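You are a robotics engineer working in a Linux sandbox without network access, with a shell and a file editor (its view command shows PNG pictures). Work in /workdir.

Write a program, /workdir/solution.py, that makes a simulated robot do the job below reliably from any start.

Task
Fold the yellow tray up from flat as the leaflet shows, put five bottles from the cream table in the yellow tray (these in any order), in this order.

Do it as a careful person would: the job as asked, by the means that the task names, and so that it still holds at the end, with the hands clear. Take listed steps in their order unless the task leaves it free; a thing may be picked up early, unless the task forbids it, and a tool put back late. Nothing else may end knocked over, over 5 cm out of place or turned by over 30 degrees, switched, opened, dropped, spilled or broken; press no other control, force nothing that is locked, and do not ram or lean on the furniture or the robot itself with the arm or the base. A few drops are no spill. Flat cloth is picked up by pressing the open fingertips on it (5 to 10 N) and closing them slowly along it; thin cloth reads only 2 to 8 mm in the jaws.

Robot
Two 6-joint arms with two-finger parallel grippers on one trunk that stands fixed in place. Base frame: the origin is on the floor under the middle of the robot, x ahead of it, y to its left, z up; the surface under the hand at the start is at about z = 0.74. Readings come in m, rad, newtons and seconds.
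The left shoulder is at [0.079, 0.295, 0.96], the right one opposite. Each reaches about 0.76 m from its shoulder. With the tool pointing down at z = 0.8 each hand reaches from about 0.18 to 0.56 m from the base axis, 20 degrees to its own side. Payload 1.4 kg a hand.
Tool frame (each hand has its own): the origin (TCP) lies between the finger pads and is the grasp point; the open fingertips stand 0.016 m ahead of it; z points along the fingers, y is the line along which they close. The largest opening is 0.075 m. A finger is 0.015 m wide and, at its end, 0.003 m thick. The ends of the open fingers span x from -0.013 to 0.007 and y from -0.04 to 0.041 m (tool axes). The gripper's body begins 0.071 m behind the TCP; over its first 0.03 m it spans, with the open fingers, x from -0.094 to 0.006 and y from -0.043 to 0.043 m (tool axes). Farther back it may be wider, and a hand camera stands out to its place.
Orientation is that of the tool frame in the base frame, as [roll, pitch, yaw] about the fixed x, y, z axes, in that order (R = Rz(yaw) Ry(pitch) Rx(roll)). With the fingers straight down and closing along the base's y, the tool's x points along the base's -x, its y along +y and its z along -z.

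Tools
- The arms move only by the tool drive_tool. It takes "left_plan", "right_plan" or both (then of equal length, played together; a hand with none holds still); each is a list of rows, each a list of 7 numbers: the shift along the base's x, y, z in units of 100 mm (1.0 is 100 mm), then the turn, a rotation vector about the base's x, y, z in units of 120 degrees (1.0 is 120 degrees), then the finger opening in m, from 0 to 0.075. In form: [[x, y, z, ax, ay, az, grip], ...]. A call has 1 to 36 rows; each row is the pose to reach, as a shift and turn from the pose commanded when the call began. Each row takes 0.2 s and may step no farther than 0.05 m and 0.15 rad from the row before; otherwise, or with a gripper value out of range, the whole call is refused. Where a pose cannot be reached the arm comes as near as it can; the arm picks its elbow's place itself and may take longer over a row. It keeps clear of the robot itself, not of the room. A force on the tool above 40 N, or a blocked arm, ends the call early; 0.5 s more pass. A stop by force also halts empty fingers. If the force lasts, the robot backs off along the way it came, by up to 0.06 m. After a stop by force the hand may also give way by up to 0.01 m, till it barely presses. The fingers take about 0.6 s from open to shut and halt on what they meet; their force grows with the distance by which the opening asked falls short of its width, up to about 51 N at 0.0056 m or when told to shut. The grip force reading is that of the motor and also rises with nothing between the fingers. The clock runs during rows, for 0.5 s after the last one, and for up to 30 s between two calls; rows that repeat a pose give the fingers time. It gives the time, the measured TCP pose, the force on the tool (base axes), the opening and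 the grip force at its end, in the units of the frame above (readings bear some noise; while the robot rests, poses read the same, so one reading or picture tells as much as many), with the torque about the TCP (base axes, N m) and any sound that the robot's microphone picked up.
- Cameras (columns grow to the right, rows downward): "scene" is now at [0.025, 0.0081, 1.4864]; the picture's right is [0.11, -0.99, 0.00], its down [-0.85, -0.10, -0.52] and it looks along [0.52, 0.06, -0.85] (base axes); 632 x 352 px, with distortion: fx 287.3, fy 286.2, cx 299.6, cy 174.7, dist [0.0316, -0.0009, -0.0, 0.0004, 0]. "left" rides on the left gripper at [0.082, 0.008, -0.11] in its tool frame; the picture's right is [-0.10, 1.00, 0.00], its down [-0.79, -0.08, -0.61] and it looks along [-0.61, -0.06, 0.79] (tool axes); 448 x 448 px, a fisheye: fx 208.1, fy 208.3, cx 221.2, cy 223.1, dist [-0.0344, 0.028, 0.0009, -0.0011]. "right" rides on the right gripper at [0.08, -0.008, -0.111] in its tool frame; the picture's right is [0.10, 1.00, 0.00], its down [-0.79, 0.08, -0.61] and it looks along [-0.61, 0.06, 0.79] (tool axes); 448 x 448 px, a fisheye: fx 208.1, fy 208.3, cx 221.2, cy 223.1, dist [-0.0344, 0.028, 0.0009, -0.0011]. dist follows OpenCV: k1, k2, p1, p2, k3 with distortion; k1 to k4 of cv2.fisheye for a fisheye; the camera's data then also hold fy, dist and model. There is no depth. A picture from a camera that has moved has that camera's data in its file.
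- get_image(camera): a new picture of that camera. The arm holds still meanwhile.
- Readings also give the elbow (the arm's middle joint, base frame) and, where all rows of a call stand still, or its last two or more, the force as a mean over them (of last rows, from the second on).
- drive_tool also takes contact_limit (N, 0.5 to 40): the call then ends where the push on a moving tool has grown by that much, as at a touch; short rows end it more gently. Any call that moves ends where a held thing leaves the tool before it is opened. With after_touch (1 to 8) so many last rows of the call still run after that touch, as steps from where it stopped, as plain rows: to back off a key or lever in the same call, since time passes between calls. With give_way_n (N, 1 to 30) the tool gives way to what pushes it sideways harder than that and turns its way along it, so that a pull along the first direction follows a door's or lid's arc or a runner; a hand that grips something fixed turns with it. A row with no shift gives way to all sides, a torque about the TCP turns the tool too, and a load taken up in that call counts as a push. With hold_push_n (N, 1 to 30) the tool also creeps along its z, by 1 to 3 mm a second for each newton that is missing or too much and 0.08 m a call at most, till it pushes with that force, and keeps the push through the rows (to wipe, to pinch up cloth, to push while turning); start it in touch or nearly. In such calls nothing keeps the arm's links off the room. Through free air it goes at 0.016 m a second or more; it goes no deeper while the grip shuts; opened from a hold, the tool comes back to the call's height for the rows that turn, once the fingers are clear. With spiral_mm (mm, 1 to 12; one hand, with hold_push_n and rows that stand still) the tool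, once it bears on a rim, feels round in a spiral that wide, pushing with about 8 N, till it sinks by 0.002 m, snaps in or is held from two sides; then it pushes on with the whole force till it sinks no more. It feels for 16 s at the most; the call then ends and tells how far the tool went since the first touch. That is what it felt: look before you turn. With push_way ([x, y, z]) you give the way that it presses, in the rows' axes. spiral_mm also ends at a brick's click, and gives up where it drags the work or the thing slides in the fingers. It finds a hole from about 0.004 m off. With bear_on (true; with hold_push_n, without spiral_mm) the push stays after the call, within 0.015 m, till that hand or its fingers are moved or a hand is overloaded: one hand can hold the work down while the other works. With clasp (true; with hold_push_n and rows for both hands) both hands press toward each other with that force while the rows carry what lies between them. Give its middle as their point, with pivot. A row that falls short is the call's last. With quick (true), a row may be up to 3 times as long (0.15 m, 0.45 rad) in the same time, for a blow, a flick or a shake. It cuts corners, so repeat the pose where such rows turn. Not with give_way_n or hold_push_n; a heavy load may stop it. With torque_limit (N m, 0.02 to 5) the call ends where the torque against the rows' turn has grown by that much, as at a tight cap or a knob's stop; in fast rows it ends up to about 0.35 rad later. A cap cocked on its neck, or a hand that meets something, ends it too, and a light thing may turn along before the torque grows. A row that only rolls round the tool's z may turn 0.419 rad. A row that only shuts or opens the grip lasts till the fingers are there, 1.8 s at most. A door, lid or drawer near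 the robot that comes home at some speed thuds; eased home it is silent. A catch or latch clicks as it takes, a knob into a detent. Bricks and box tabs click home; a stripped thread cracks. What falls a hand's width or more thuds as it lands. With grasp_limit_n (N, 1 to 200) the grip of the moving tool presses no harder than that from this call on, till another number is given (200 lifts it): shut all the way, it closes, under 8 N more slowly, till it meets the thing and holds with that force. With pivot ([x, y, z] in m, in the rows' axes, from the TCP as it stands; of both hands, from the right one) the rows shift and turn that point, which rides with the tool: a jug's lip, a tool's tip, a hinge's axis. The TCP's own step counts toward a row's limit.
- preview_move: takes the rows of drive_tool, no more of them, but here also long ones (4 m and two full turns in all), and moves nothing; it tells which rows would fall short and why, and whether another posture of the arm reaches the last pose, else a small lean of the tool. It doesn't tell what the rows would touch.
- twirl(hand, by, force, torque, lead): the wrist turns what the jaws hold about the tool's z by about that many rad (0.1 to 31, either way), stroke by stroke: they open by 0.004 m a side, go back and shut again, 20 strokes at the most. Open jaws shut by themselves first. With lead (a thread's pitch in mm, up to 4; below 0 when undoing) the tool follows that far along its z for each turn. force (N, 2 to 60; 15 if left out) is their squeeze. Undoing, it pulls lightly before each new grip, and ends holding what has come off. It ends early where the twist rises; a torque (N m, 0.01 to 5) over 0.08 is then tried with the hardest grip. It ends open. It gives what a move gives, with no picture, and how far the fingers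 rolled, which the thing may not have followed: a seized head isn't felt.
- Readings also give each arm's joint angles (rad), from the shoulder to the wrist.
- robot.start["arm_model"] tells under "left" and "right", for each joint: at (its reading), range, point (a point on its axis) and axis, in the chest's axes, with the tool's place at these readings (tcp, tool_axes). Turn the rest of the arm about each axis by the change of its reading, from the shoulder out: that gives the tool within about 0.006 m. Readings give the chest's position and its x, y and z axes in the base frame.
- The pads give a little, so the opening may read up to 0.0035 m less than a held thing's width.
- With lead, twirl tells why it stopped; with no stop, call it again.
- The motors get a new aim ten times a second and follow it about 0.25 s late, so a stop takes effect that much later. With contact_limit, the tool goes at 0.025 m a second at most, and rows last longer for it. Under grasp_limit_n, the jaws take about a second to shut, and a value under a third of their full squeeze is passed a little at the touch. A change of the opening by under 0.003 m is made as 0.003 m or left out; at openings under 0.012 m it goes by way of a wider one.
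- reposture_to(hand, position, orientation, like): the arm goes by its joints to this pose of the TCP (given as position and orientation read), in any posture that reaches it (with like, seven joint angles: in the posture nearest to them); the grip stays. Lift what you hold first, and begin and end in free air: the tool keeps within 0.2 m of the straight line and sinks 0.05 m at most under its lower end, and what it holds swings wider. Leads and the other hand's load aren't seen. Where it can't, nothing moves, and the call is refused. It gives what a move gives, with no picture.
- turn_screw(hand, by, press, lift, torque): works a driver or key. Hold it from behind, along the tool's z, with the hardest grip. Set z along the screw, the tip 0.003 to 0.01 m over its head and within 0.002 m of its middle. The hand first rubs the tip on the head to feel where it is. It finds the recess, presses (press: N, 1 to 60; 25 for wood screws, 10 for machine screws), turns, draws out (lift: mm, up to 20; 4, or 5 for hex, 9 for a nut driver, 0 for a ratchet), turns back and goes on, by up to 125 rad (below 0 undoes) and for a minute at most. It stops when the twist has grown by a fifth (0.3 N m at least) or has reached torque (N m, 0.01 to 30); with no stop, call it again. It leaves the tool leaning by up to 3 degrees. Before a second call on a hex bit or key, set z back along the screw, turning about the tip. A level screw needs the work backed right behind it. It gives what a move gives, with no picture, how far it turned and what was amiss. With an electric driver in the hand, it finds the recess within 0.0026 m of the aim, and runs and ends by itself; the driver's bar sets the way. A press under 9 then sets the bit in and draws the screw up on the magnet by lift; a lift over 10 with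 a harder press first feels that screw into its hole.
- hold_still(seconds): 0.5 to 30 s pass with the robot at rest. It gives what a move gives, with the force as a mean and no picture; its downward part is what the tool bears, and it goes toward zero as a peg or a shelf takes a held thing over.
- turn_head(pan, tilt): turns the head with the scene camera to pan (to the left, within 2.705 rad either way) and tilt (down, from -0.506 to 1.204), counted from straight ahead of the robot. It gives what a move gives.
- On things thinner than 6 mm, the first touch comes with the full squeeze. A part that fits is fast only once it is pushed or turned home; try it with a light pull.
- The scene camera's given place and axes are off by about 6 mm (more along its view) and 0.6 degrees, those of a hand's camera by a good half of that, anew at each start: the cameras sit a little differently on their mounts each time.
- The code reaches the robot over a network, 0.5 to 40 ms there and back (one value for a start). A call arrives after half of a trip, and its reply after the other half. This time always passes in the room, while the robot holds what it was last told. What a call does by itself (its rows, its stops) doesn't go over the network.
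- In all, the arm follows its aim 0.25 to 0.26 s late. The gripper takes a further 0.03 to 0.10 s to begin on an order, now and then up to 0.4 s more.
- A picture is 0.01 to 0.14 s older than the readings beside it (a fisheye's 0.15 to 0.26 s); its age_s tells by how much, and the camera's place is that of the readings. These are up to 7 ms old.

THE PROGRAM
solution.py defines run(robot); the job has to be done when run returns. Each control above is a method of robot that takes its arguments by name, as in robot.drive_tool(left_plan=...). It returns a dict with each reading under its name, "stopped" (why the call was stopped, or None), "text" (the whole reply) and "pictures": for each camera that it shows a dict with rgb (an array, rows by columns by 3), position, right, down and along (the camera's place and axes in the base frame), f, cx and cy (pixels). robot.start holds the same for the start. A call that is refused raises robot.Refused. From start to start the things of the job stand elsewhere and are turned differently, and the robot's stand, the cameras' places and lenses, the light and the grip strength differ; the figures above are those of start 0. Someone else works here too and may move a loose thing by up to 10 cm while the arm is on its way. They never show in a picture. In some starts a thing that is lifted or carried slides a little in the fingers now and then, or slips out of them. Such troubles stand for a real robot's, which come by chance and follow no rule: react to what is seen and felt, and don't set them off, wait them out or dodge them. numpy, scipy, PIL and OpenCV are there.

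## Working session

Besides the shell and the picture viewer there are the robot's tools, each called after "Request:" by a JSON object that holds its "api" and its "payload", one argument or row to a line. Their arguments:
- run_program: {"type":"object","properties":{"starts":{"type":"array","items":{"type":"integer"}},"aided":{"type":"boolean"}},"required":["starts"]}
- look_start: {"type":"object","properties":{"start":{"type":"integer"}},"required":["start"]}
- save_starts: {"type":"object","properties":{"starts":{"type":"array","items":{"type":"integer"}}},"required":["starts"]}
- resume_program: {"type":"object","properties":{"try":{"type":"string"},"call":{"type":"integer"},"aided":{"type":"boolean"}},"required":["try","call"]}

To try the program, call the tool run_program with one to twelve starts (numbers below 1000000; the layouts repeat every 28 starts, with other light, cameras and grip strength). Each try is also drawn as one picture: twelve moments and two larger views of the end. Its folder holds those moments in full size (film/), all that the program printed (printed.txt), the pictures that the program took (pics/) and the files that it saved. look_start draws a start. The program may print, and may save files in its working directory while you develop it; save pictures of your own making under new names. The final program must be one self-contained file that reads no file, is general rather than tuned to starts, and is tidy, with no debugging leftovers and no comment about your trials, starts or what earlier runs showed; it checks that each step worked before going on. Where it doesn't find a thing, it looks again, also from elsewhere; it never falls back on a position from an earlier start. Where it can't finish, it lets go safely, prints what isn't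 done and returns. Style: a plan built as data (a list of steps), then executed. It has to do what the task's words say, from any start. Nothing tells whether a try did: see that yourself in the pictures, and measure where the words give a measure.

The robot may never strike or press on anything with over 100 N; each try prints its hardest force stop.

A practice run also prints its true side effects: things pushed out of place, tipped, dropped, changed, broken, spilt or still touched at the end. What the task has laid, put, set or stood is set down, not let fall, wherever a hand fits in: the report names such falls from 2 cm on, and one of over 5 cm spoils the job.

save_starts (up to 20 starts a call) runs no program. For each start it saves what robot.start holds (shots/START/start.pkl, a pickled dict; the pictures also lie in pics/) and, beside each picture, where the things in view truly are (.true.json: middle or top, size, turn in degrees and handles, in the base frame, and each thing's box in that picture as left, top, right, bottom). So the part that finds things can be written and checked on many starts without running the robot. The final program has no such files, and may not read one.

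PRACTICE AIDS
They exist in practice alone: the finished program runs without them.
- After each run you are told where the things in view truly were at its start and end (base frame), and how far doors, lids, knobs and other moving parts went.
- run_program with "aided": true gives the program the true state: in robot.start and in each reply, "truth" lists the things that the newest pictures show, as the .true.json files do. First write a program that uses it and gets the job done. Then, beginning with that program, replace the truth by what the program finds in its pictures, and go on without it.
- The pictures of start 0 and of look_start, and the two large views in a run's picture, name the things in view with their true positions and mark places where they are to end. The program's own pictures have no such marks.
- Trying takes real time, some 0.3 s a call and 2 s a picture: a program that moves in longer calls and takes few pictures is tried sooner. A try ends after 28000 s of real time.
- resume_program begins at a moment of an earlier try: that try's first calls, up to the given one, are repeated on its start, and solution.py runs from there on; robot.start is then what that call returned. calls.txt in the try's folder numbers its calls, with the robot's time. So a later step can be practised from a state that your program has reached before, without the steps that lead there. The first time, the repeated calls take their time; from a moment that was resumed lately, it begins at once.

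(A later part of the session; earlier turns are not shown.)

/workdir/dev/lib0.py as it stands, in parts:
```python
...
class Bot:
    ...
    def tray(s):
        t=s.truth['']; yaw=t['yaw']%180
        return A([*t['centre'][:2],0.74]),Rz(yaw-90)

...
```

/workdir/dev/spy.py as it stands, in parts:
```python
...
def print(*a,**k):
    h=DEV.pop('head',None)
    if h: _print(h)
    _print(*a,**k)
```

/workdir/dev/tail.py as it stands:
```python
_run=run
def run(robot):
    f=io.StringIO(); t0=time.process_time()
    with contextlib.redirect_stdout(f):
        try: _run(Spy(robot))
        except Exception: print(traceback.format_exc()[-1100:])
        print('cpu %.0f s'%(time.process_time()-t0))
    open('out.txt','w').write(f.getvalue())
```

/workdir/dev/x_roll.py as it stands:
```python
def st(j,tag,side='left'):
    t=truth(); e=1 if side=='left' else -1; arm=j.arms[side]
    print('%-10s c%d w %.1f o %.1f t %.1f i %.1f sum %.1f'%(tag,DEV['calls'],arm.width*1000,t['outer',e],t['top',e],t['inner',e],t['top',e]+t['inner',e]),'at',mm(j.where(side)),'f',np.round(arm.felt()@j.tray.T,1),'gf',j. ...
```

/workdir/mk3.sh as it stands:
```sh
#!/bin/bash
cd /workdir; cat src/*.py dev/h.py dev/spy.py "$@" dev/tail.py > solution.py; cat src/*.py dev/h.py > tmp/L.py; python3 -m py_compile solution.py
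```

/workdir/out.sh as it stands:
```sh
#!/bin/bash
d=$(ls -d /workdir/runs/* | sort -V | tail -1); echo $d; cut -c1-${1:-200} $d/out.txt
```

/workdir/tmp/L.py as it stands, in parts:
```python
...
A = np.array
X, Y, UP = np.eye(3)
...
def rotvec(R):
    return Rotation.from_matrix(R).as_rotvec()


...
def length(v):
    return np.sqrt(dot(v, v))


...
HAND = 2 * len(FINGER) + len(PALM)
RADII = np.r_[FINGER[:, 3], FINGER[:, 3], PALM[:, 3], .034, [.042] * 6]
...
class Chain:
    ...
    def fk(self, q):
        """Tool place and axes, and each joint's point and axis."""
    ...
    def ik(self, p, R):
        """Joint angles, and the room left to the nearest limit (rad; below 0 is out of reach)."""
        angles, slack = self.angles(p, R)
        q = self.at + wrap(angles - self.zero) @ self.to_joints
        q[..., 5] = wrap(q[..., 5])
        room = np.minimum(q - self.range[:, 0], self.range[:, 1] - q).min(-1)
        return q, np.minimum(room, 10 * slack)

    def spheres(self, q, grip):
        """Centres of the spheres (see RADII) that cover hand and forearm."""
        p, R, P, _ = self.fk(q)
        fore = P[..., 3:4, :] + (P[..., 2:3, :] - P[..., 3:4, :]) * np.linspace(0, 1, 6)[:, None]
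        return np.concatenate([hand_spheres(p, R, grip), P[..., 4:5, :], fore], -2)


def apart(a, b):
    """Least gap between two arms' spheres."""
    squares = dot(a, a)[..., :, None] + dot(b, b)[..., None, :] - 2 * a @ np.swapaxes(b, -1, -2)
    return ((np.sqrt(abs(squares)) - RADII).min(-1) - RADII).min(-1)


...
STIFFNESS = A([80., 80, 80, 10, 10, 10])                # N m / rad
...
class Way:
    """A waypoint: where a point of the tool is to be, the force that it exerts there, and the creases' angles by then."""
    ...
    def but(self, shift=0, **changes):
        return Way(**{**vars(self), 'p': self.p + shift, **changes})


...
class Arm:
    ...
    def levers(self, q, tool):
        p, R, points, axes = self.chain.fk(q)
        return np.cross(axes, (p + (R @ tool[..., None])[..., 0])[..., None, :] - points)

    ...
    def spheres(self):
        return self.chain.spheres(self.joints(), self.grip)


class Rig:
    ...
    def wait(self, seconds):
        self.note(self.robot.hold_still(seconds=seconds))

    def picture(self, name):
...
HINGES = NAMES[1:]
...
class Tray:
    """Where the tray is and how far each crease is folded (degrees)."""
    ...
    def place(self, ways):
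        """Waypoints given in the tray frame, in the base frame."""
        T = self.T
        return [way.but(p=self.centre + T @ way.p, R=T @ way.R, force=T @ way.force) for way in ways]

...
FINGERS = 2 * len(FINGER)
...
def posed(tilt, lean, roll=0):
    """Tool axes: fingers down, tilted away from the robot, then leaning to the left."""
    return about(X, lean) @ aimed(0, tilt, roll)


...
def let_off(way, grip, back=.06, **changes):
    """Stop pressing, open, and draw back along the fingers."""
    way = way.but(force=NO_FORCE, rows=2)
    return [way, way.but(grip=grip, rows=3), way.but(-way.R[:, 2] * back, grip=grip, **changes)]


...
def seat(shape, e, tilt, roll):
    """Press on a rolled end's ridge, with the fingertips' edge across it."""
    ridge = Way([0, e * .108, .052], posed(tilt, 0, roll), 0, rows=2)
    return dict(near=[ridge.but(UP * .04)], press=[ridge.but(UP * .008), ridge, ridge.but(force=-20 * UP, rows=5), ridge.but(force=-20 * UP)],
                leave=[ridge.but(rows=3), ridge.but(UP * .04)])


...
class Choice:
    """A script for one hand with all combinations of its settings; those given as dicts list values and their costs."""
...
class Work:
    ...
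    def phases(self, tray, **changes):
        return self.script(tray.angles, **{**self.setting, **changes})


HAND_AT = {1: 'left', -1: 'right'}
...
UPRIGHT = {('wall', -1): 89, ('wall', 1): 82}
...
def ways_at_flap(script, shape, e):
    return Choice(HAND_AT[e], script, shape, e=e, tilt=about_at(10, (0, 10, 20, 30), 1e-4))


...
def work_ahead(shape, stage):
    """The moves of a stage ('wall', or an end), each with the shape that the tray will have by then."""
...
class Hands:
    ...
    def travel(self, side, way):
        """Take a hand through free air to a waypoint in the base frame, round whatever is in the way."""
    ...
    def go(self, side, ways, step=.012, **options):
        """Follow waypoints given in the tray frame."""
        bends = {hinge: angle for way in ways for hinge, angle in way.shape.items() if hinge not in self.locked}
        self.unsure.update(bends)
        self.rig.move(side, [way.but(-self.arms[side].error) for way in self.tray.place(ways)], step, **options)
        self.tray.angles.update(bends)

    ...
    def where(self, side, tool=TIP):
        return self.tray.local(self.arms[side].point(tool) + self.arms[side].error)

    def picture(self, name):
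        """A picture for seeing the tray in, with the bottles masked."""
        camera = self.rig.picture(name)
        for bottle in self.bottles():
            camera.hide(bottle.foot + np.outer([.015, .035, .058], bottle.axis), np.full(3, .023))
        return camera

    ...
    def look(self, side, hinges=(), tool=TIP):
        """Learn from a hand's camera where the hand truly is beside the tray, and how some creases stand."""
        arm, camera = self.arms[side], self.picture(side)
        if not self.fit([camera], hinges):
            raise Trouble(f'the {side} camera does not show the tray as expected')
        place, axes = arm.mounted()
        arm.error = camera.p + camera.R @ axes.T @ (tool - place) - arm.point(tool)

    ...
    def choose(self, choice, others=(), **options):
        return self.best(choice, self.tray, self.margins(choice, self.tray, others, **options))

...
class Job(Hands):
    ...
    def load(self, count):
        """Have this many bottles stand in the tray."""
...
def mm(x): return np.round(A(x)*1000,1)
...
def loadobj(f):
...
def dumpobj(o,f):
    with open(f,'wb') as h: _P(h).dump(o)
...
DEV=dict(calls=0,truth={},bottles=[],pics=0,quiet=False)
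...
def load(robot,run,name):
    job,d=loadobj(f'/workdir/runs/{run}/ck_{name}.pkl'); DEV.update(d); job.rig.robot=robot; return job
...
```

```bash
cd /workdir; ./out.sh | tail -22 | cut -c1-200
```

```text
   go 217 lag [-0.8 -2.7  2.4] f [-0.2 -2.1 -1.8] w 0.0572 e++=99 t+=67
   go 218 lag [-1.5 -2.2  1.6] f [ 0.2 -1.9 -2.9] w 0.0572 t+=78 i+=14
   go 219 lag [-0.3 -2.8  2. ] f [ 0.5 -1.7 -3.8] w 0.0572 t+=86
   go 220 lag [ 0.5 -4.3 -1.6] f [ 0.3 -0.9 -2.5] w 0.0572 e++=94 e-+=94 t+=97 i+=18
   go 221 lag [ 1.5 -5.7  1.8] f [ 0.2  0.1 -1.9] w 0.0484 t+=99 i+=20
   go 222 lag [ 1.7 -5.4  4. ] f [ 0.2  0.9 -1.9] w 0.0385 e++=93 i+=26
   go 223 lag [2.5 2.2 4.1] f [-0.1  0.5 -2. ] w 0.026 e-+=92 i+=48
rolled     c223 w 26.0 o 90.4 t 98.8 i 48.2 sum 147.0 at [  2.4 104.   26.7] f [-0.   0.6 -2.2] gf 0.5 
CHECKPOINT roll call 223
   go 224 lag [ 1.9 -1.8  8.8] f [ 0.9  0.1 -5.3] w 0.0139 e++=90 e-+=90 t+=75 i+=93
squeeze    c224 w 13.9 o 90.3 t 74.8 i 93.4 sum 168.2 at [  1.9 107.7  25.8] f [ 0.9  0.1 -5.3] gf 32.8 
   go 225 lag [ 1.8 -1.5  9.9] f [ 1.1 -0.2 -6.2] w 0.0088 t+=68 i+=112
ask 0.004  c225 w 8.8 o 90.0 t 68.5 i 111.5 sum 180.0 at [  1.8 108.   26.9] f [ 1.1 -0.2 -6.2] gf 36.2 
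   go 226 lag [ 1.9 -1.2  9.9] f [ 1.  -0.2 -6.2] w 0.0088 
ask 0.007  c226 w 8.8 o 90.0 t 68.5 i 111.5 sum 180.0 at [  1.9 108.3  26.9] f [ 1.  -0.2 -6.2] gf 37.1 
   go 227 lag [ 1.9 -1.3  9.9] f [ 1.  -0.2 -6.2] w 0.0099 i+=109
ask 0.010  c227 w 9.9 o 89.8 t 69.5 i 109.1 sum 178.6 at [  1.9 108.2  26.9] f [ 1.  -0.2 -6.2] gf 0.5 
   go 228 lag [ 0.7  0.1 -7.3] f [-0.9  0.6 -5.2] w 0.0103 
drag       c228 w 10.3 o 89.8 t 69.5 i 109.0 sum 178.5 at [  0.7 109.6   9.7] f [-0.9  0.6 -5.2] gf 2.7 
   go 229 lag [ -4.    3.3 -10.1] f [-0.6  0.3  6.1] w 0.0205 
open       c229 w 20.5 o 89.8 t 69.5 i 109.0 sum 178.5 at [ -4.  112.8   6.9] f [-0.6  0.3  6.1] gf 0.1 
cpu 6 s
```

```bash
cd /workdir && cat > dev/zr.py <<'E'
def run(robot):
    j=load(robot,'076_start0','roll'); e=1; work=j.w; DEV['loud']=False
    low=work.phases(j.tray)['squeeze'][1].but(-UP*.002); G=lambda ways,**k:j.go('left',ways,**k)
    G([low.but(-e*Y*.011,grip=.034,rows=3),low.but(-e*Y*.011,grip=.034,rows=1)]); st(j,'straddle')
    G([low.but(rows=5),low],grasp_limit_n=200); st(j,'squeeze')
    for k in range(3):
        G([low.but(grip=.01,rows=1),low.but(grip=.01,rows=2)]); st(j,'ease')
        G([low.but(rows=1),low.but(rows=5)],grasp_limit_n=5); st(j,'nip')
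        G([low.but(force=-22*UP,rows=6),low.but(force=-22*UP,rows=1)]); st(j,'drag')
        if j.rig.clicks: break
    G(let_off(low,.03,.055),grasp_limit_n=200); st(j,'off')
E
./mk3.sh dev/x_roll.py dev/zr.py
```

```text
(no output)
```

Request:
{"api": "resume_program", "payload": {
  "try": "076_start0",
  "call": 223,
  "aided": true
}}

```text
start 0: the program ran to its end; ended at 610 s after 9 calls; force stops 0; side effects: stall tray is still touched; stall tray back is still touched; picture: runs/077_start0/film.png
truly, at the start (base frame, m): yellow tray middle [0.451, 0.109, 0.741], turned 118.0 degrees; bottle middle [0.394, 0.347, 0.778], turned -95.0 degrees; yellow tray inside top [0.448, 0.107, 0.743], turned 118.0 degrees; bottle middle [0.499, -0.203, 0.778], turned -56.0 degrees; bottle middle [0.438, 0.415, 0.778], turned -27.0 degrees; bottle middle [0.624, 0.343, 0.778], turned 54.0 degrees; bottle middle [0.379, -0.2, 0.778], turned 156.0 degrees; yellow tray right back ear middle [0.305, 0.19, 0.741], turned to 0.0 degrees (shut 90.0, open 0.0); yellow tray back wall middle [0.369, 0.065, 0.741], turned to 0.0 degrees (shut 90.0, open 0.0); yellow tray right wall top middle [0.374, 0.255, 0.741], turned to 0.0 degrees (shut 90.0, open 0.0); yellow tray right outer wall middle [0.387, 0.23, 0.741], turned to 0.0 degrees (shut 90.0, open 0.0); yellow tray right inner wall middle [0.362, 0.278, 0.741], turned to 0.0 degrees (shut 90.0, open 0.0); yellow tray left back ear middle [0.436, -0.058, 0.741], turned to 0.0 degrees (shut 90.0, open 0.0); yellow tray right front ear middle [0.467, 0.276, 0.741], turned to 0.0 degrees (shut 90.0, open 0.0); yellow tray left outer wall middle [0.516, -0.013, 0.741], turned to 0.0 degrees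 (shut 90.0, open 0.0); yellow tray left wall top middle [0.529, -0.037, 0.741], turned to 0.0 degrees (shut 90.0, open 0.0)
truly, at the end (base frame, m): yellow tray middle [0.435, 0.071, 0.742], turned 97.0 degrees; bottle middle [0.469, 0.408, 0.778], turned -32.0 degrees; yellow tray inside top [0.431, 0.071, 0.743], turned 97.0 degrees; bottle middle [0.551, 0.41, 0.778], turned -30.0 degrees; bottle middle [0.624, 0.343, 0.778], turned 54.0 degrees; yellow tray right wall top middle [0.422, 0.181, 0.79], turned to 80.6 degrees (shut 90.0, open 0.0); yellow tray left back ear middle [0.409, -0.044, 0.765], turned to 86.5 degrees (shut 90.0, open 0.0); yellow tray right inner wall middle [0.423, 0.177, 0.767], turned to 98.4 degrees (shut 90.0, open 0.0); yellow tray right outer wall middle [0.422, 0.184, 0.766], turned to 89.5 degrees (shut 90.0, open 0.0); yellow tray right back ear middle [0.384, 0.176, 0.765], turned to 89.6 degrees (shut 90.0, open 0.0); yellow tray back wall middle [0.366, 0.063, 0.766], turned to 89.5 degrees (shut 90.0, open 0.0); yellow tray right front ear middle [0.461, 0.185, 0.766], turned to 89.6 degrees (shut 90.0, open 0.0); yellow tray left outer wall middle [0.45, -0.06, 0.756], turned to 37.8 degrees (shut 90.0, open 0.0); yellow tray left wall top middle [0.453, -0.081, 0.773], turned to 1.1 degrees (shut 90.0, open 0.0); yellow tray left front ear middle [0.487, -0.035, 0.766], turned to 86.4 degrees (shut 90.0, open 0.0); yellow tray left inner wall middle [0.455, -0.102, 0.79], turned to 1.2 degrees (shut 90.0, open 0.0)
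truly, parts that move: yellow tray right back ear turns from 90 (shut) to 0 (open) degrees: 0 at the start, 0 to 100 on the way, 89.6 at the end; yellow tray back wall turns from 90 (shut) to 0 (open) degrees: 0 at the start, 0 to 91.3 on the way, 89.5 at the end; yellow tray right wall top turns from 90 (shut) to 0 (open) degrees: 0 at the start, 0 to 99.3 on the way, 80.6 at the end; yellow tray right outer wall turns from 90 (shut) to 0 (open) degrees: 0 at the start, 0 to 91 on the way, 89.5 at the end; yellow tray right inner wall turns from 90 (shut) to 0 (open) degrees: 0 at the start, 0 to 111 on the way, 98.4 at the end; yellow tray left back ear turns from 90 (shut) to 0 (open) degrees: 0 at the start, 0 to 88 on the way, 86.5 at the end; yellow tray right front ear turns from 90 (shut) to 0 (open) degrees: 0 at the start, 0 to 98.8 on the way, 89.6 at the end; yellow tray left outer wall turns from 90 (shut) to 0 (open) degrees: 0 at the start, 0 to 39.6 on the way, 37.8 at the end
```

```bash
cd /workdir; ./out.sh | tail -22 | cut -c1-200
```

```text
/workdir/runs/077_start0
straddle   c224 w 34.3 o 89.9 t 98.5 i 45.8 sum 144.3 at [ 1.2 98.5 17.1] f [-0.3  0.   0.8] gf 0.8 
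squeeze    c225 w 8.6 o 90.0 t 69.0 i 111.0 sum 180.0 at [  0.6 110.9  16.4] f [ 0.  -0.1 -0.4] gf 51.4 
ease       c226 w 9.9 o 89.8 t 71.2 i 108.0 sum 179.2 at [  0.8 109.3  16.8] f [ 0.1  0.1 -0.6] gf 1.1 
nip        c227 w 8.8 o 89.8 t 75.6 i 104.7 sum 180.3 at [  0.3 110.5  16.4] f [ 0.1 -0.1 -0.3] gf 32.9 
drag       c228 w 8.8 o 89.7 t 75.6 i 104.7 sum 180.3 at [ -0.4 111.7  14.4] f [ -0.1  -0.1 -21.6] gf 32.7 
   note: 229 ['heard: click, click']
ease       c229 w 9.7 o 89.6 t 80.5 i 99.6 sum 180.1 at [ -2.8 110.8   8.5] f [-0.5  0.6  5.2] gf 0.6 CLICK
nip        c230 w 8.8 o 89.6 t 80.7 i 99.8 sum 180.5 at [ -3.  110.4   8.5] f [-0.5  0.6  5.3] gf 27.6 CLICK
drag       c231 w 8.8 o 89.6 t 80.7 i 99.8 sum 180.5 at [ -5.2 111.6   5.6] f [ -0.9   0.6 -15. ] gf 27.6 CLICK
off        c232 w 30.1 o 89.5 t 80.6 i 98.4 sum 179.0 at [-12.8 108.4  68.2] f [0.3 0.4 0.9] gf 0.0 CLICK
cpu 0 s
```

```bash
cd /workdir && cat > dev/zr.py <<'E'
def run(robot):
    j=load(robot,'076_start0','roll'); e=1; work=j.w; DEV['loud']=False
    low=work.phases(j.tray)['squeeze'][1].but(-UP*.002); G=lambda ways,**k:j.go('left',ways,**k)
    G([low.but(-e*Y*.011,grip=.034,rows=3),low.but(-e*Y*.011,grip=.034,rows=1)]); st(j,'straddle')
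    for k in range(4):
        G([low.but(rows=5),low],grasp_limit_n=200); st(j,'squeeze')
        G([low.but(force=-14*UP,rows=4),low.but(force=-14*UP,grip=.01,rows=1),low.but(force=-14*UP,grip=.01,rows=3)]); st(j,'slide')
        if j.rig.clicks: break
        G([low.but(grip=.011,rows=4)]); st(j,'up')
    G(let_off(low.but(grip=.011),.03,.055),grasp_limit_n=200); st(j,'off')
    for roll in (-90,-60,60,90):
        ph=seat({},e,5,roll); w=j.tray.place(ph['press'])[-1]; arm=j.arms['left']; q=arm.chain.ik(w.tcp,w.R)[0]
        qo=q+(arm.levers(q,w.tool)@w.force)/STIFFNESS
        print(roll,mm([apart(arm.chain.spheres(x,0),j.arms['right'].spheres()) for x in (q,qo)]),mm(apart(arm.chain.spheres(qo,0),j.arms['right'].chain.spheres(j.arms['right'].order,0))))
    ph=seat({},e,5,-60); j.travel('left',j.tray.place(ph['near'])[0]); j.look('left')
    G(ph['near']+ph['press'][:2]); st(j,'touch'); G(ph['press'][2:]); st(j,'press'); j.rig.wait(10); st(j,'wait'); G(ph['leave']); j.rig.picture('left'); st(j,'left')
E
./mk3.sh dev/x_roll.py dev/zr.py
```

```text
(no output)
```

Request:
{"api": "resume_program", "payload": {
  "try": "076_start0",
  "call": 223,
  "aided": true
}}

```text
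start 0: the program ran to its end; ended at 626 s after 15 calls; force stops 0; side effects: stall tray is still touched; stall tray back is still touched; picture: runs/078_start0/film.png
truly, at the start (base frame, m): yellow tray middle [0.451, 0.109, 0.741], turned 118.0 degrees; bottle middle [0.394, 0.347, 0.778], turned -95.0 degrees; yellow tray inside top [0.448, 0.107, 0.743], turned 118.0 degrees; bottle middle [0.499, -0.203, 0.778], turned -56.0 degrees; bottle middle [0.438, 0.415, 0.778], turned -27.0 degrees; bottle middle [0.624, 0.343, 0.778], turned 54.0 degrees; bottle middle [0.379, -0.2, 0.778], turned 156.0 degrees; yellow tray right back ear middle [0.305, 0.19, 0.741], turned to 0.0 degrees (shut 90.0, open 0.0); yellow tray back wall middle [0.369, 0.065, 0.741], turned to 0.0 degrees (shut 90.0, open 0.0); yellow tray right wall top middle [0.374, 0.255, 0.741], turned to 0.0 degrees (shut 90.0, open 0.0); yellow tray right outer wall middle [0.387, 0.23, 0.741], turned to 0.0 degrees (shut 90.0, open 0.0); yellow tray right inner wall middle [0.362, 0.278, 0.741], turned to 0.0 degrees (shut 90.0, open 0.0); yellow tray left back ear middle [0.436, -0.058, 0.741], turned to 0.0 degrees (shut 90.0, open 0.0); yellow tray right front ear middle [0.467, 0.276, 0.741], turned to 0.0 degrees (shut 90.0, open 0.0); yellow tray left outer wall middle [0.516, -0.013, 0.741], turned to 0.0 degrees (shut 90.0, open 0.0); yellow tray left wall top middle [0.529, -0.037, 0.741], turned to 0.0 degrees (shut 90.0, open 0.0)
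truly, at the end (base frame, m): yellow tray middle [0.435, 0.072, 0.741], turned 97.0 degrees; bottle middle [0.469, 0.408, 0.778], turned -32.0 degrees; yellow tray inside top [0.431, 0.071, 0.743], turned 97.0 degrees; bottle middle [0.551, 0.41, 0.778], turned -30.0 degrees; bottle middle [0.624, 0.343, 0.778], turned 54.0 degrees; yellow tray right wall top middle [0.422, 0.181, 0.79], turned to 79.8 degrees (shut 90.0, open 0.0); yellow tray left back ear middle [0.41, -0.044, 0.765], turned to 86.5 degrees (shut 90.0, open 0.0); yellow tray back wall middle [0.366, 0.064, 0.766], turned to 89.4 degrees (shut 90.0, open 0.0); yellow tray right inner wall middle [0.423, 0.178, 0.767], turned to 99.2 degrees (shut 90.0, open 0.0); yellow tray right outer wall middle [0.422, 0.185, 0.766], turned to 89.5 degrees (shut 90.0, open 0.0); yellow tray right back ear middle [0.384, 0.177, 0.765], turned to 89.6 degrees (shut 90.0, open 0.0); yellow tray right front ear middle [0.463, 0.186, 0.767], turned to 89.6 degrees (shut 90.0, open 0.0); yellow tray left outer wall middle [0.451, -0.06, 0.756], turned to 37.8 degrees (shut 90.0, open 0.0); yellow tray left wall top middle [0.453, -0.081, 0.773], turned to 1.1 degrees (shut 90.0, open 0.0); yellow tray left front ear middle [0.489, -0.035, 0.767], turned to 86.4 degrees (shut 90.0, open 0.0); yellow tray left inner wall middle [0.455, -0.102, 0.79], turned to 1.2 degrees (shut 90.0, open 0.0)
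truly, parts that move: yellow tray right back ear turns from 90 (shut) to 0 (open) degrees: 0 at the start, 0 to 92.2 on the way, 89.6 at the end; yellow tray back wall turns from 90 (shut) to 0 (open) degrees: 0 at the start, 0 to 89.5 on the way, 89.4 at the end; yellow tray right wall top turns from 90 (shut) to 0 (open) degrees: 0 at the start, 0 to 98.8 on the way, 79.8 at the end; yellow tray right outer wall turns from 90 (shut) to 0 (open) degrees: 0 at the start, 0 to 90.4 on the way, 89.5 at the end; yellow tray right inner wall turns from 90 (shut) to 0 (open) degrees: 0 at the start, 0 to 110.5 on the way, 99.2 at the end; yellow tray left back ear turns from 90 (shut) to 0 (open) degrees: 0 at the start, 0 to 86.5 on the way, 86.5 at the end; yellow tray right front ear turns from 90 (shut) to 0 (open) degrees: 0 at the start, 0 to 89.6 on the way, 89.6 at the end; yellow tray left outer wall turns from 90 (shut) to 0 (open) degrees: 0 at the start, 0 to 37.8 on the way, 37.8 at the end
```

```bash
cd /workdir; ./out.sh | tail -26 | cut -c1-200
```

```text
slide      c232 w 9.7 o 89.7 t 76.4 i 103.9 sum 180.3 at [ -6.8 111.8   3.1] f [-0.8  0.8 -6.3] gf 0.6 
up         c233 w 10.8 o 89.6 t 76.6 i 102.7 sum 179.3 at [ -3.2 110.7  11. ] f [-0.3  0.4  4.2] gf 1.0 
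squeeze    c234 w 8.8 o 89.7 t 77.1 i 103.3 sum 180.4 at [ -2.8 110.7  11.7] f [-0.3  0.4  3.9] gf 36.2 
slide      c235 w 9.9 o 89.6 t 80.1 i 100.3 sum 180.4 at [ -8.5 112.1   3. ] f [-0.8  0.9 -4.7] gf 1.1 
up         c236 w 10.8 o 89.5 t 79.8 i 99.2 sum 179.0 at [ -3.9 109.4  11. ] f [-0.2  0.6  4.1] gf 0.0 
off        c237 w 29.7 o 89.5 t 79.8 i 99.2 sum 179.0 at [-12.9 109.9  68. ] f [0.3 0.2 0.9] gf 0.0 
-90 [ 0.1 -6.2] 2.5
-60 [25.6  2.6] 26.9
60 [4.2 6.6] 20.0
90 [-1.4 -4.4] 9.4
   note: 238 ['left hand out of reach, approached as far as the arm can: row 14 (row 14: the arm would meet the other arm; short by 0.002 m and 0.052 rad)']
Traceback (most recent call last):
  File "solution.py", line 2042, in run
    try: _run(Spy(robot))
         ~~~~^^^^^^^^^^^^
  File "solution.py", line 2036, in run
    ph=seat({},e,5,-60); j.travel('left',j.tray.place(ph['near'])[0]); j.look('left')
                         ~~~~~~~~^^^^^^^^^^^^^^^^^^^^^^^^^^^^^^^^^^^^
  File "solution.py", line 1281, in travel
    self.rig.drive(side, path, grips, np.zeros((len(path), 6)), np.zeros((len(path), 3)))
    ~~~~~~~~~~~~~~^^^^^^^^^^^^^^^^^^^^^^^^^^^^^^^^^^^^^^^^^^^^^^^^^^^^^^^^^^^^^^^^^^^^^^^
  File "solution.py", line 406, in drive
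    raise Trouble(f'the {side} arm was stopped: {stop}')
<run_path>.Trouble: the left arm was stopped: out of reach

cpu 0 s
```

```bash
cd /workdir && head -11 runs/078_start0/out.txt | cut -c1-200; sed -n 1,3p runs/078_start0/calls.txt; python3 - <<'E'
import cv2,glob
f=sorted(glob.glob('/workdir/runs/078_start0/film/*')); print(f[-3:])
im=cv2.imread(f[-1]); print(im.shape); cv2.imwrite('/workdir/tmp/m.png',im)
E
```

```text
straddle   c224 w 34.3 o 89.5 t 97.8 i 47.8 sum 145.6 at [ 1.8 98.8 16.8] f [-0.3 -0.1  0.7] gf 0.6 
squeeze    c225 w 8.4 o 90.0 t 69.6 i 110.5 sum 180.1 at [  0.7 110.9  16. ] f [ 0.2 -0.2 -1.4] gf 51.4 
slide      c226 w 10.8 o 89.8 t 69.7 i 108.1 sum 177.8 at [ -6.2 111.1   3.1] f [-0.8  0.9 -6.1] gf 7.9 
up         c227 w 10.8 o 89.8 t 69.6 i 108.4 sum 178.0 at [ -2.7 110.5  10.3] f [-0.4  0.6  4.4] gf 1.1 
squeeze    c228 w 8.6 o 90.0 t 69.9 i 110.2 sum 180.1 at [ -2.3 110.3  11. ] f [-0.4  0.5  4.3] gf 36.2 
slide      c229 w 10.3 o 89.8 t 69.5 i 109.1 sum 178.6 at [ -6.1 111.2   2.9] f [-0.9  0.9 -5.8] gf 4.2 
up         c230 w 11.4 o 89.8 t 69.5 i 109.0 sum 178.5 at [ -3.4 109.9  10.6] f [-0.4  0.6  4.8] gf 0.4 
squeeze    c231 w 8.6 o 90.0 t 70.4 i 109.7 sum 180.1 at [ -3.  109.9  11.3] f [-0.4  0.5  4.6] gf 34.3 
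slide      c232 w 9.7 o 89.7 t 76.4 i 103.9 sum 180.3 at [ -6.8 111.8   3.1] f [-0.8  0.8 -6.3] gf 0.6 
up         c233 w 10.8 o 89.6 t 76.6 i 102.7 sum 179.3 at [ -3.2 110.7  11. ] f [-0.3  0.4  4.2] gf 1.0 
squeeze    c234 w 8.8 o 89.7 t 77.1 i 103.3 sum 180.4 at [ -2.8 110.7  11.7] f [-0.3  0.4  3.9] gf 36.2 
1 0.1 s get_image
2 3.4 s drive_tool
3 7.2 s drive_tool
['/workdir/runs/078_start0/film/09_626s.png', '/workdir/runs/078_start0/film/10_626s.png', '/workdir/runs/078_start0/film/11_626s.png']
(400, 640, 3)
```

View /workdir/tmp/m.png

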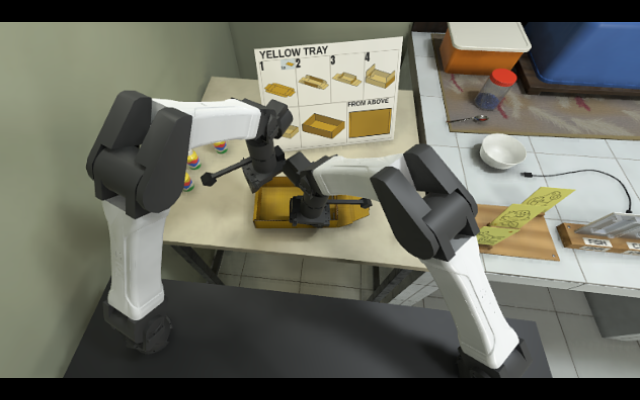

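```bash
cd /workdir && cat > dev/zr.py <<'E'
def run(robot):
    j=load(robot,'076_start0','roll'); e=1; work=j.w; DEV['loud']=False
    low=work.phases(j.tray)['squeeze'][1].but(-UP*.002); G=lambda ways,**k:j.go('left',ways,**k)
    G([low.but(-e*Y*.011,grip=.034,rows=3),low.but(-e*Y*.011,grip=.034,rows=1)]); st(j,'straddle')
    g=.0088
    for k in range(2):
        G([low.but(rows=5),low],grasp_limit_n=200); st(j,'squeeze'); u=j.where('left')[1]
        G([low.but(grip=g,rows=1),low.but(grip=g,rows=3)]); st(j,'ease')
        G([low.but(force=-18*UP,grip=g,rows=6),low.but(force=-18*UP,grip=g,rows=1)]); st(j,'slide')
        if j.rig.clicks: break
        G([low.but(UP*.004,grip=.012,rows=4)]); st(j,'up')
    G(let_off(low.but(grip=.012),.03,.055),grasp_limit_n=200); st(j,'off')
    ridge=low.but(p=[0,u-.002,.052],grip=0,rows=2)
    G([ridge.but(UP*.015,rows=4),ridge.but(UP*.004,rows=3)]); st(j,'above')
    ridge=ridge.but(A([1,1,0])*(ridge.p-j.where('left')))
    G([ridge,ridge.but(force=-4*UP)]); st(j,'touch'); G([ridge.but(force=-20*UP,rows=5),ridge.but(force=-20*UP)]); st(j,'press'); j.rig.wait(10); st(j,'wait'); G([ridge.but(rows=3),ridge.but(UP*.04)]); j.rig.picture('left'); st(j,'left')
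E
./mk3.sh dev/x_roll.py dev/zr.py
```

```text
(no output)
```

Request:
{"api": "resume_program", "payload": {
  "try": "076_start0",
  "call": 223,
  "aided": true
}}

```text
start 0: the program ran to its end; ended at 631 s after 17 calls; force stops 0; side effects: stall tray is still touched; stall tray back is still touched; picture: runs/079_start0/film.png
truly, at the start (base frame, m): yellow tray middle [0.451, 0.109, 0.741], turned 118.0 degrees; bottle middle [0.394, 0.347, 0.778], turned -95.0 degrees; yellow tray inside top [0.448, 0.107, 0.743], turned 118.0 degrees; bottle middle [0.499, -0.203, 0.778], turned -56.0 degrees; bottle middle [0.438, 0.415, 0.778], turned -27.0 degrees; bottle middle [0.624, 0.343, 0.778], turned 54.0 degrees; bottle middle [0.379, -0.2, 0.778], turned 156.0 degrees; yellow tray right back ear middle [0.305, 0.19, 0.741], turned to 0.0 degrees (shut 90.0, open 0.0); yellow tray back wall middle [0.369, 0.065, 0.741], turned to 0.0 degrees (shut 90.0, open 0.0); yellow tray right wall top middle [0.374, 0.255, 0.741], turned to 0.0 degrees (shut 90.0, open 0.0); yellow tray right outer wall middle [0.387, 0.23, 0.741], turned to 0.0 degrees (shut 90.0, open 0.0); yellow tray right inner wall middle [0.362, 0.278, 0.741], turned to 0.0 degrees (shut 90.0, open 0.0); yellow tray left back ear middle [0.436, -0.058, 0.741], turned to 0.0 degrees (shut 90.0, open 0.0); yellow tray right front ear middle [0.467, 0.276, 0.741], turned to 0.0 degrees (shut 90.0, open 0.0); yellow tray left outer wall middle [0.516, -0.013, 0.741], turned to 0.0 degrees (shut 90.0, open 0.0); yellow tray left wall top middle [0.529, -0.037, 0.741], turned to 0.0 degrees (shut 90.0, open 0.0)
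truly, at the end (base frame, m): yellow tray middle [0.435, 0.072, 0.741], turned 97.0 degrees; bottle middle [0.469, 0.408, 0.778], turned -32.0 degrees; yellow tray inside top [0.431, 0.071, 0.743], turned 97.0 degrees; bottle middle [0.551, 0.41, 0.778], turned -30.0 degrees; bottle middle [0.533, -0.242, 0.778], turned -62.0 degrees; bottle middle [0.624, 0.343, 0.778], turned 54.0 degrees; yellow tray left back ear middle [0.41, -0.044, 0.765], turned to 86.4 degrees (shut 90.0, open 0.0); yellow tray right wall top middle [0.422, 0.181, 0.789], turned to 93.5 degrees (shut 90.0, open 0.0); yellow tray back wall middle [0.366, 0.064, 0.766], turned to 89.6 degrees (shut 90.0, open 0.0); yellow tray right outer wall middle [0.421, 0.185, 0.766], turned to 89.4 degrees (shut 90.0, open 0.0); yellow tray right inner wall middle [0.422, 0.177, 0.766], turned to 85.7 degrees (shut 90.0, open 0.0); yellow tray right front ear middle [0.461, 0.186, 0.766], turned to 89.6 degrees (shut 90.0, open 0.0); yellow tray left outer wall middle [0.451, -0.06, 0.756], turned to 37.8 degrees (shut 90.0, open 0.0); yellow tray left wall top middle [0.453, -0.081, 0.773], turned to 1.1 degrees (shut 90.0, open 0.0); yellow tray left front ear middle [0.487, -0.035, 0.766], turned to 86.3 degrees (shut 90.0, open 0.0); yellow tray left inner wall middle [0.455, -0.102, 0.79], turned to 1.2 degrees (shut 90.0, open 0.0)
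truly, parts that move: yellow tray right back ear turns from 90 (shut) to 0 (open) degrees: 0 at the start, 0 to 92.2 on the way, 89.6 at the end; yellow tray back wall turns from 90 (shut) to 0 (open) degrees: 0 at the start, 0 to 89.6 on the way, 89.6 at the end; yellow tray right wall top turns from 90 (shut) to 0 (open) degrees: 0 at the start, 0 to 98.8 on the way, 93.5 at the end; yellow tray right outer wall turns from 90 (shut) to 0 (open) degrees: 0 at the start, 0 to 90.4 on the way, 89.4 at the end; yellow tray right inner wall turns from 90 (shut) to 0 (open) degrees: 0 at the start, 0 to 110.3 on the way, 85.7 at the end; yellow tray left back ear turns from 90 (shut) to 0 (open) degrees: 0 at the start, 0 to 86.5 on the way, 86.4 at the end; yellow tray right front ear turns from 90 (shut) to 0 (open) degrees: 0 at the start, 0 to 89.6 on the way, 89.6 at the end; yellow tray left outer wall turns from 90 (shut) to 0 (open) degrees: 0 at the start, 0 to 37.8 on the way, 37.8 at the end
```

```bash
cd /workdir; ./out.sh | tail -26 | cut -c1-200
```

```text
/workdir/runs/079_start0
straddle   c224 w 34.3 o 89.5 t 97.8 i 47.8 sum 145.6 at [ 1.8 98.8 16.8] f [-0.3 -0.1  0.7] gf 0.6 
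squeeze    c225 w 8.4 o 90.0 t 69.7 i 110.3 sum 180.0 at [  0.9 110.8  16. ] f [ 0.1 -0.2 -1.4] gf 51.4 
ease       c226 w 9.0 o 89.8 t 78.6 i 101.8 sum 180.4 at [  0.4 110.2  16. ] f [ 0.2 -0.2 -1.4] gf 26.3 
   note: 227 ['stopped in row 1 (left hand): the held thing left the tool; the commanded pose is now the measured one']
slide      c229 w 8.6 o 89.7 t 78.6 i 101.9 sum 180.5 at [ -0.7 110.9  14.3] f [ -0.   -0.1 -18. ] gf 51.0 
   note: 230 ['heard: click, click']
up         c230 w 11.7 o 89.5 t 80.8 i 98.3 sum 179.1 at [ -4.  110.2  18.4] f [ 0.6  0.  -0.5] gf 0.1 CLICK
squeeze    c231 w 8.8 o 90.0 t 81.4 i 99.1 sum 180.5 at [ -0.7 110.2  21.2] f [ 0.8 -0.4 -3.8] gf 32.3 CLICK
ease       c232 w 8.8 o 89.8 t 82.0 i 98.6 sum 180.6 at [ -0.6 109.6  21.8] f [ 0.8 -0.4 -4. ] gf 50.8 CLICK
slide      c233 w 8.8 o 89.8 t 82.0 i 98.6 sum 180.6 at [ -1.9 109.7  18.7] f [  0.6  -0.2 -20.6] gf 50.7 CLICK
off        c234 w 29.7 o 89.4 t 81.7 i 97.4 sum 179.1 at [-12.8 111.1  67.5] f [ 0.1 -0.   1.5] gf 0.0 CLICK
above      c235 w 0.0 o 89.4 t 81.7 i 97.4 sum 179.1 at [  0.8 107.8  55.7] f [-0.  -0.  -0.4] gf 36.9 CLICK
touch      c236 w 0.0 o 89.5 t 81.7 i 97.3 sum 179.0 at [ -0.  108.5  54. ] f [ 0.3 -0.2 -6.3] gf 36.7 CLICK
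press      c237 w 0.0 o 89.9 t 94.5 i 86.0 sum 180.5 at [ -1.1 108.   50.7] f [ -0.1   0.1 -19.5] gf 37.3 CLICK
wait       c238 w 0.0 o 89.9 t 94.6 i 85.9 sum 180.5 at [ -0.6 108.6  51.1] f [ -0.1   0.1 -19.6] gf 36.8 CLICK
left       c240 w 0.0 o 89.4 t 93.5 i 85.7 sum 179.2 at [ -3.6 109.7  90.6] f [0.4 0.1 0.2] gf 36.8 CLICK
cpu 0 s
```

```bash
cd /workdir && cat > dev/zr.py <<'E'
def run(robot):
    j=load(robot,'076_start0','roll'); arm=j.arms['left']; oth=j.arms['right']; rng=np.random.default_rng(0); out=[]
    p0,R0=arm.chain.fk(arm.order)[:2]
    while len(out)<260:
        w=j.tray.place([Way(rng.uniform([-.09,-.02,.02],[.09,.16,.14]),posed(rng.uniform(-10,30),rng.uniform(-30,15),rng.uniform(-110,110)),0)])[0]
        q,room=arm.chain.ik(w.tcp,w.R)
        if room<.1: continue
        g=apart(arm.chain.spheres(q,arm.grip),oth.chain.spheres(oth.order,0))
        if not -.02<g<.045: continue
        r=robot.r.preview_move(left_plan=[[*((w.tcp-p0)*10).tolist(),*(rotvec(w.R@R0.T)/math.radians(120)).tolist(),float(arm.grip)]])
        out.append((q,g,r['text']))
    dumpobj(dict(out=out,arms=j.arms),'x_prev.pkl')
    for o in out[:6]: print(round(o[1]*1000),o[2][:250])
E
./mk3.sh dev/x_roll.py dev/zr.py
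```

```text
(no output)
```

Request:
{"api": "resume_program", "payload": {
  "try": "076_start0",
  "call": 223
}}

```text
start 0: the program ran to its end; ended at 596 s after 260 calls; force stops 0; side effects: stall tray is still touched; stall tray back is still touched; stall tray right side is still touched; stall tray right inner is still touched; picture: runs/080_start0/film.png
truly, at the start (base frame, m): yellow tray middle [0.451, 0.109, 0.741], turned 118.0 degrees; bottle middle [0.394, 0.347, 0.778], turned -95.0 degrees; yellow tray inside top [0.448, 0.107, 0.743], turned 118.0 degrees; bottle middle [0.499, -0.203, 0.778], turned -56.0 degrees; bottle middle [0.438, 0.415, 0.778], turned -27.0 degrees; bottle middle [0.624, 0.343, 0.778], turned 54.0 degrees; bottle middle [0.379, -0.2, 0.778], turned 156.0 degrees; yellow tray right back ear middle [0.305, 0.19, 0.741], turned to 0.0 degrees (shut 90.0, open 0.0); yellow tray back wall middle [0.369, 0.065, 0.741], turned to 0.0 degrees (shut 90.0, open 0.0); yellow tray right wall top middle [0.374, 0.255, 0.741], turned to 0.0 degrees (shut 90.0, open 0.0); yellow tray right outer wall middle [0.387, 0.23, 0.741], turned to 0.0 degrees (shut 90.0, open 0.0); yellow tray right inner wall middle [0.362, 0.278, 0.741], turned to 0.0 degrees (shut 90.0, open 0.0); yellow tray left back ear middle [0.436, -0.058, 0.741], turned to 0.0 degrees (shut 90.0, open 0.0); yellow tray right front ear middle [0.467, 0.276, 0.741], turned to 0.0 degrees (shut 90.0, open 0.0); yellow tray left outer wall middle [0.516, -0.013, 0.741], turned to 0.0 degrees (shut 90.0, open 0.0); yellow tray left wall top middle [0.529, -0.037, 0.741], turned to 0.0 degrees (shut 90.0, open 0.0)
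truly, at the end (base frame, m): yellow tray middle [0.435, 0.072, 0.741], turned 97.0 degrees; bottle middle [0.469, 0.408, 0.778], turned -32.0 degrees; yellow tray inside top [0.431, 0.071, 0.743], turned 97.0 degrees; bottle middle [0.551, 0.41, 0.778], turned -30.0 degrees; bottle middle [0.624, 0.343, 0.778], turned 54.0 degrees; yellow tray right wall top middle [0.422, 0.18, 0.789], turned to 98.8 degrees (shut 90.0, open 0.0); yellow tray right inner wall middle [0.424, 0.164, 0.769], turned to 48.0 degrees (shut 90.0, open 0.0); yellow tray right outer wall middle [0.421, 0.184, 0.766], turned to 90.3 degrees (shut 90.0, open 0.0); yellow tray right back ear middle [0.383, 0.176, 0.765], turned to 91.1 degrees (shut 90.0, open 0.0); yellow tray left back ear middle [0.409, -0.044, 0.765], turned to 86.5 degrees (shut 90.0, open 0.0); yellow tray back wall middle [0.366, 0.063, 0.766], turned to 89.5 degrees (shut 90.0, open 0.0); yellow tray left outer wall middle [0.45, -0.06, 0.756], turned to 37.8 degrees (shut 90.0, open 0.0); yellow tray left wall top middle [0.453, -0.081, 0.773], turned to 1.1 degrees (shut 90.0, open 0.0); yellow tray left front ear middle [0.487, -0.035, 0.766], turned to 86.4 degrees (shut 90.0, open 0.0); yellow tray front wall middle [0.504, 0.08, 0.766], turned to 87.1 degrees (shut 90.0, open 0.0); yellow tray left inner wall middle [0.455, -0.102, 0.79], turned to 1.2 degrees (shut 90.0, open 0.0)
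truly, parts that move: yellow tray right back ear turns from 90 (shut) to 0 (open) degrees: 0 at the start, 0 to 92.2 on the way, 91.1 at the end; yellow tray back wall turns from 90 (shut) to 0 (open) degrees: 0 at the start, 0 to 89.5 on the way, 89.5 at the end; yellow tray right wall top turns from 90 (shut) to 0 (open) degrees: 0 at the start, 0 to 98.8 on the way, 98.8 at the end; yellow tray right outer wall turns from 90 (shut) to 0 (open) degrees: 0 at the start, 0 to 90.4 on the way, 90.3 at the end; yellow tray right inner wall turns from 90 (shut) to 0 (open) degrees: 0 at the start, 0 to 48.2 on the way, 48 at the end; yellow tray left back ear turns from 90 (shut) to 0 (open) degrees: 0 at the start, 0 to 86.5 on the way, 86.5 at the end; yellow tray right front ear turns from 90 (shut) to 0 (open) degrees: 0 at the start, 0 to 0 on the way, 0 at the end; yellow tray left outer wall turns from 90 (shut) to 0 (open) degrees: 0 at the start, 0 to 37.8 on the way, 37.8 at the end
```

```bash
cd /workdir; ./out.sh | tail -26 | cut -c1-260
```

```text
/workdir/runs/080_start0
-7 left hand would fall short: row 1 (row 1: the arm would meet the other arm; short by 0.044 m and 1.1 rad; no clear posture reaches the last pose from here; it does with the tool turned by [-0.401, 
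-3 every row is in reach
-11 every row is in reach
20 every row is in reach
21 every row is in reach
14 left hand would fall short: row 1 (row 1: the arm would meet the other arm; short by 0.069 m and 0.942 rad; another posture of the arm reaches the last pose)
cpu 2 s
```

```bash
cd /workdir && cat > dev/t17.py <<'E'
exec(open('/workdir/dev/u.py').read())
import collections
d=loadobj('/workdir/runs/080_start0/x_prev.pkl'); a,b=d['arms']['left'],d['arms']['right']
grp=A(['f']*FINGERS+['p']*9+['c']*4+['s','s','k','w']+['F0']+['F']*5)
B=b.chain.spheres(b.order,0); rows=[]
for q,g,t in d['out']:
    S=a.chain.spheres(q,a.grip); D=length(S[:,None]-B)-RADII[:,None]-RADII
    i,k=np.unravel_index(D.argmin(),D.shape)
    kind='ok' if 'every row' in t else 'path' if 'another posture' in t else 'bad' if 'other arm' in t else '?'
    rows.append((grp[i]+'-'+grp[k],kind,round(g*1000)))
for pair in sorted({r[0] for r in rows}):
    print(pair,*[(k,sorted(r[2] for r in rows if r[0]==pair and r[1]==k)[slice(0,5) if k!='bad' else slice(-7,None)]) for k in('ok','path','bad','?') if any(r[0]==pair and r[1]==k for r in rows)])
E
python3 dev/t17.py
```

```text
c-F0 ('bad', [-11])
c-w ('path', [21, 22]) ('bad', [-2, 4])
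f-F0 ('path', [21, 22, 29, 36]) ('bad', [-9])
f-c ('bad', [-18])
f-f ('ok', [17, 25])
f-p ('ok', [-3, 6, 30, 34, 34]) ('bad', [-18, -6, 2, 17])
f-w ('ok', [14, 23, 25, 28, 29]) ('path', [3, 14, 22, 24, 27]) ('bad', [15, 16, 22, 22, 23, 24, 28])
k-F ('ok', [-3])
k-F0 ('ok', [-11, -11, 3, 6, 7]) ('path', [3, 7, 9, 44]) ('bad', [-4, -4, 0, 1, 4, 5, 13])
k-c ('ok', [-4]) ('bad', [-16, -12, -9, -6, -1])
k-p ('ok', [44])
k-w ('ok', [-17, -15, -10, -3, 10]) ('path', [33, 43]) ('bad', [-9, -5, -3, -3, 7, 16, 20])
p-F0 ('ok', [26, 33]) ('path', [24, 26, 34]) ('bad', [-20, -19, 1, 4, 4, 11])
p-w ('ok', [16, 16, 17, 17, 20]) ('path', [-4, 10, 11, 21, 26]) ('bad', [13, 14, 15, 16, 18, 20, 23])
s-w ('bad', [-19, -15])
w-F0 ('ok', [22]) ('path', [23]) ('bad', [-19, -8])
w-w ('bad', [12])
```

```bash
cd /workdir && cat > dev/t18.py <<'E'
exec(open('/workdir/dev/u.py').read())
class R:
    class Refused(Exception): pass
j=load(R(),'076_start0','roll'); RADII[HAND]=float(sys.argv[1])
shape={**dict.fromkeys(HINGES,0.),**UPRIGHT}
for stage,e in((1,-1),(-1,1),('wall',-1)):
    ahead=work_ahead({**shape,('wall',1):0} if stage=='wall' else shape,stage)
    if stage!='wall': ahead.append(ways_at_flap(latch,shape,stage))
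    print(stage,[c.script.__name__ for c in ahead])
    for pl in((.43,.07,6),(.5,.1,18),(.4,.1,-20)):
        j.tray=Tray([*pl[:2],.74],pl[2],shape); j.room.bottles=[]; out=[]
        for lean in(10,20,30):
            h=j.choose(Choice(HAND_AT[e],clamp,shape,s=-1,u=e*.068,lean=-e*lean,roll=-90*e))
            r=[]
            for c in ahead:
                w=j.choose(c,[h.spheres[-1]]); r.append(round(1000*apart(w.spheres,h.spheres[-1]).min()))
            out.append((lean,round(h.margin*1000),r))
        print('  ',pl,*out)
E
python3 dev/t18.py .05
```

```text
1 ['fold_ear', 'fold_ear', 'raise_flap', 'roll_end', 'latch']
   (0.43, 0.07, 6) (10, 8, [39, 6, 29, 33, 31]) (20, 8, [58, 17, 47, 50, 47]) (30, 4, [81, 9, 65, 69, 64])
   (0.5, 0.1, 18) (10, 8, [38, -5, 29, 33, 31]) (20, 8, [59, 10, 47, 50, 47]) (30, 4, [85, 9, 65, 69, 64])
   (0.4, 0.1, -20) (10, 8, [29, -5, 24, 33, 29]) (20, 8, [39, 24, 47, 50, 47]) (30, 4, [54, 9, 65, 69, 64])
-1 ['fold_ear', 'fold_ear', 'raise_flap', 'roll_end', 'latch']
   (0.43, 0.07, 6) (10, 8, [38, 7, 28, 33, 31]) (20, 8, [57, 10, 47, 50, 47]) (30, 4, [82, 9, 65, 69, 64])
   (0.5, 0.1, 18) (10, 8, [-8, 4, 29, 28, 13]) (20, 8, [25, 14, 47, 46, 39]) (30, 4, [45, 9, 65, 64, 57])
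   (0.4, 0.1, -20) (10, 8, [29, -5, 28, 28, 23]) (20, 8, [39, 10, 46, 50, 47]) (30, 4, [54, 9, 62, 69, 65])
wall ['overfold', 'flick', 'stroke', 'stroke']
   (0.43, 0.07, 6) (10, 8, [8, 88, 103, 90]) (20, 8, [22, 119, 120, 109]) (30, 4, [17, 137, 139, 126])
   (0.5, 0.1, 18) (10, 8, [8, 96, 105, 93]) (20, 8, [22, 111, 122, 111]) (30, 4, [39, 131, 141, 129])
   (0.4, 0.1, -20) (10, 8, [8, 79, 93, 98]) (20, 8, [22, 111, 121, 113]) (30, 4, [17, 131, 140, 129])
```

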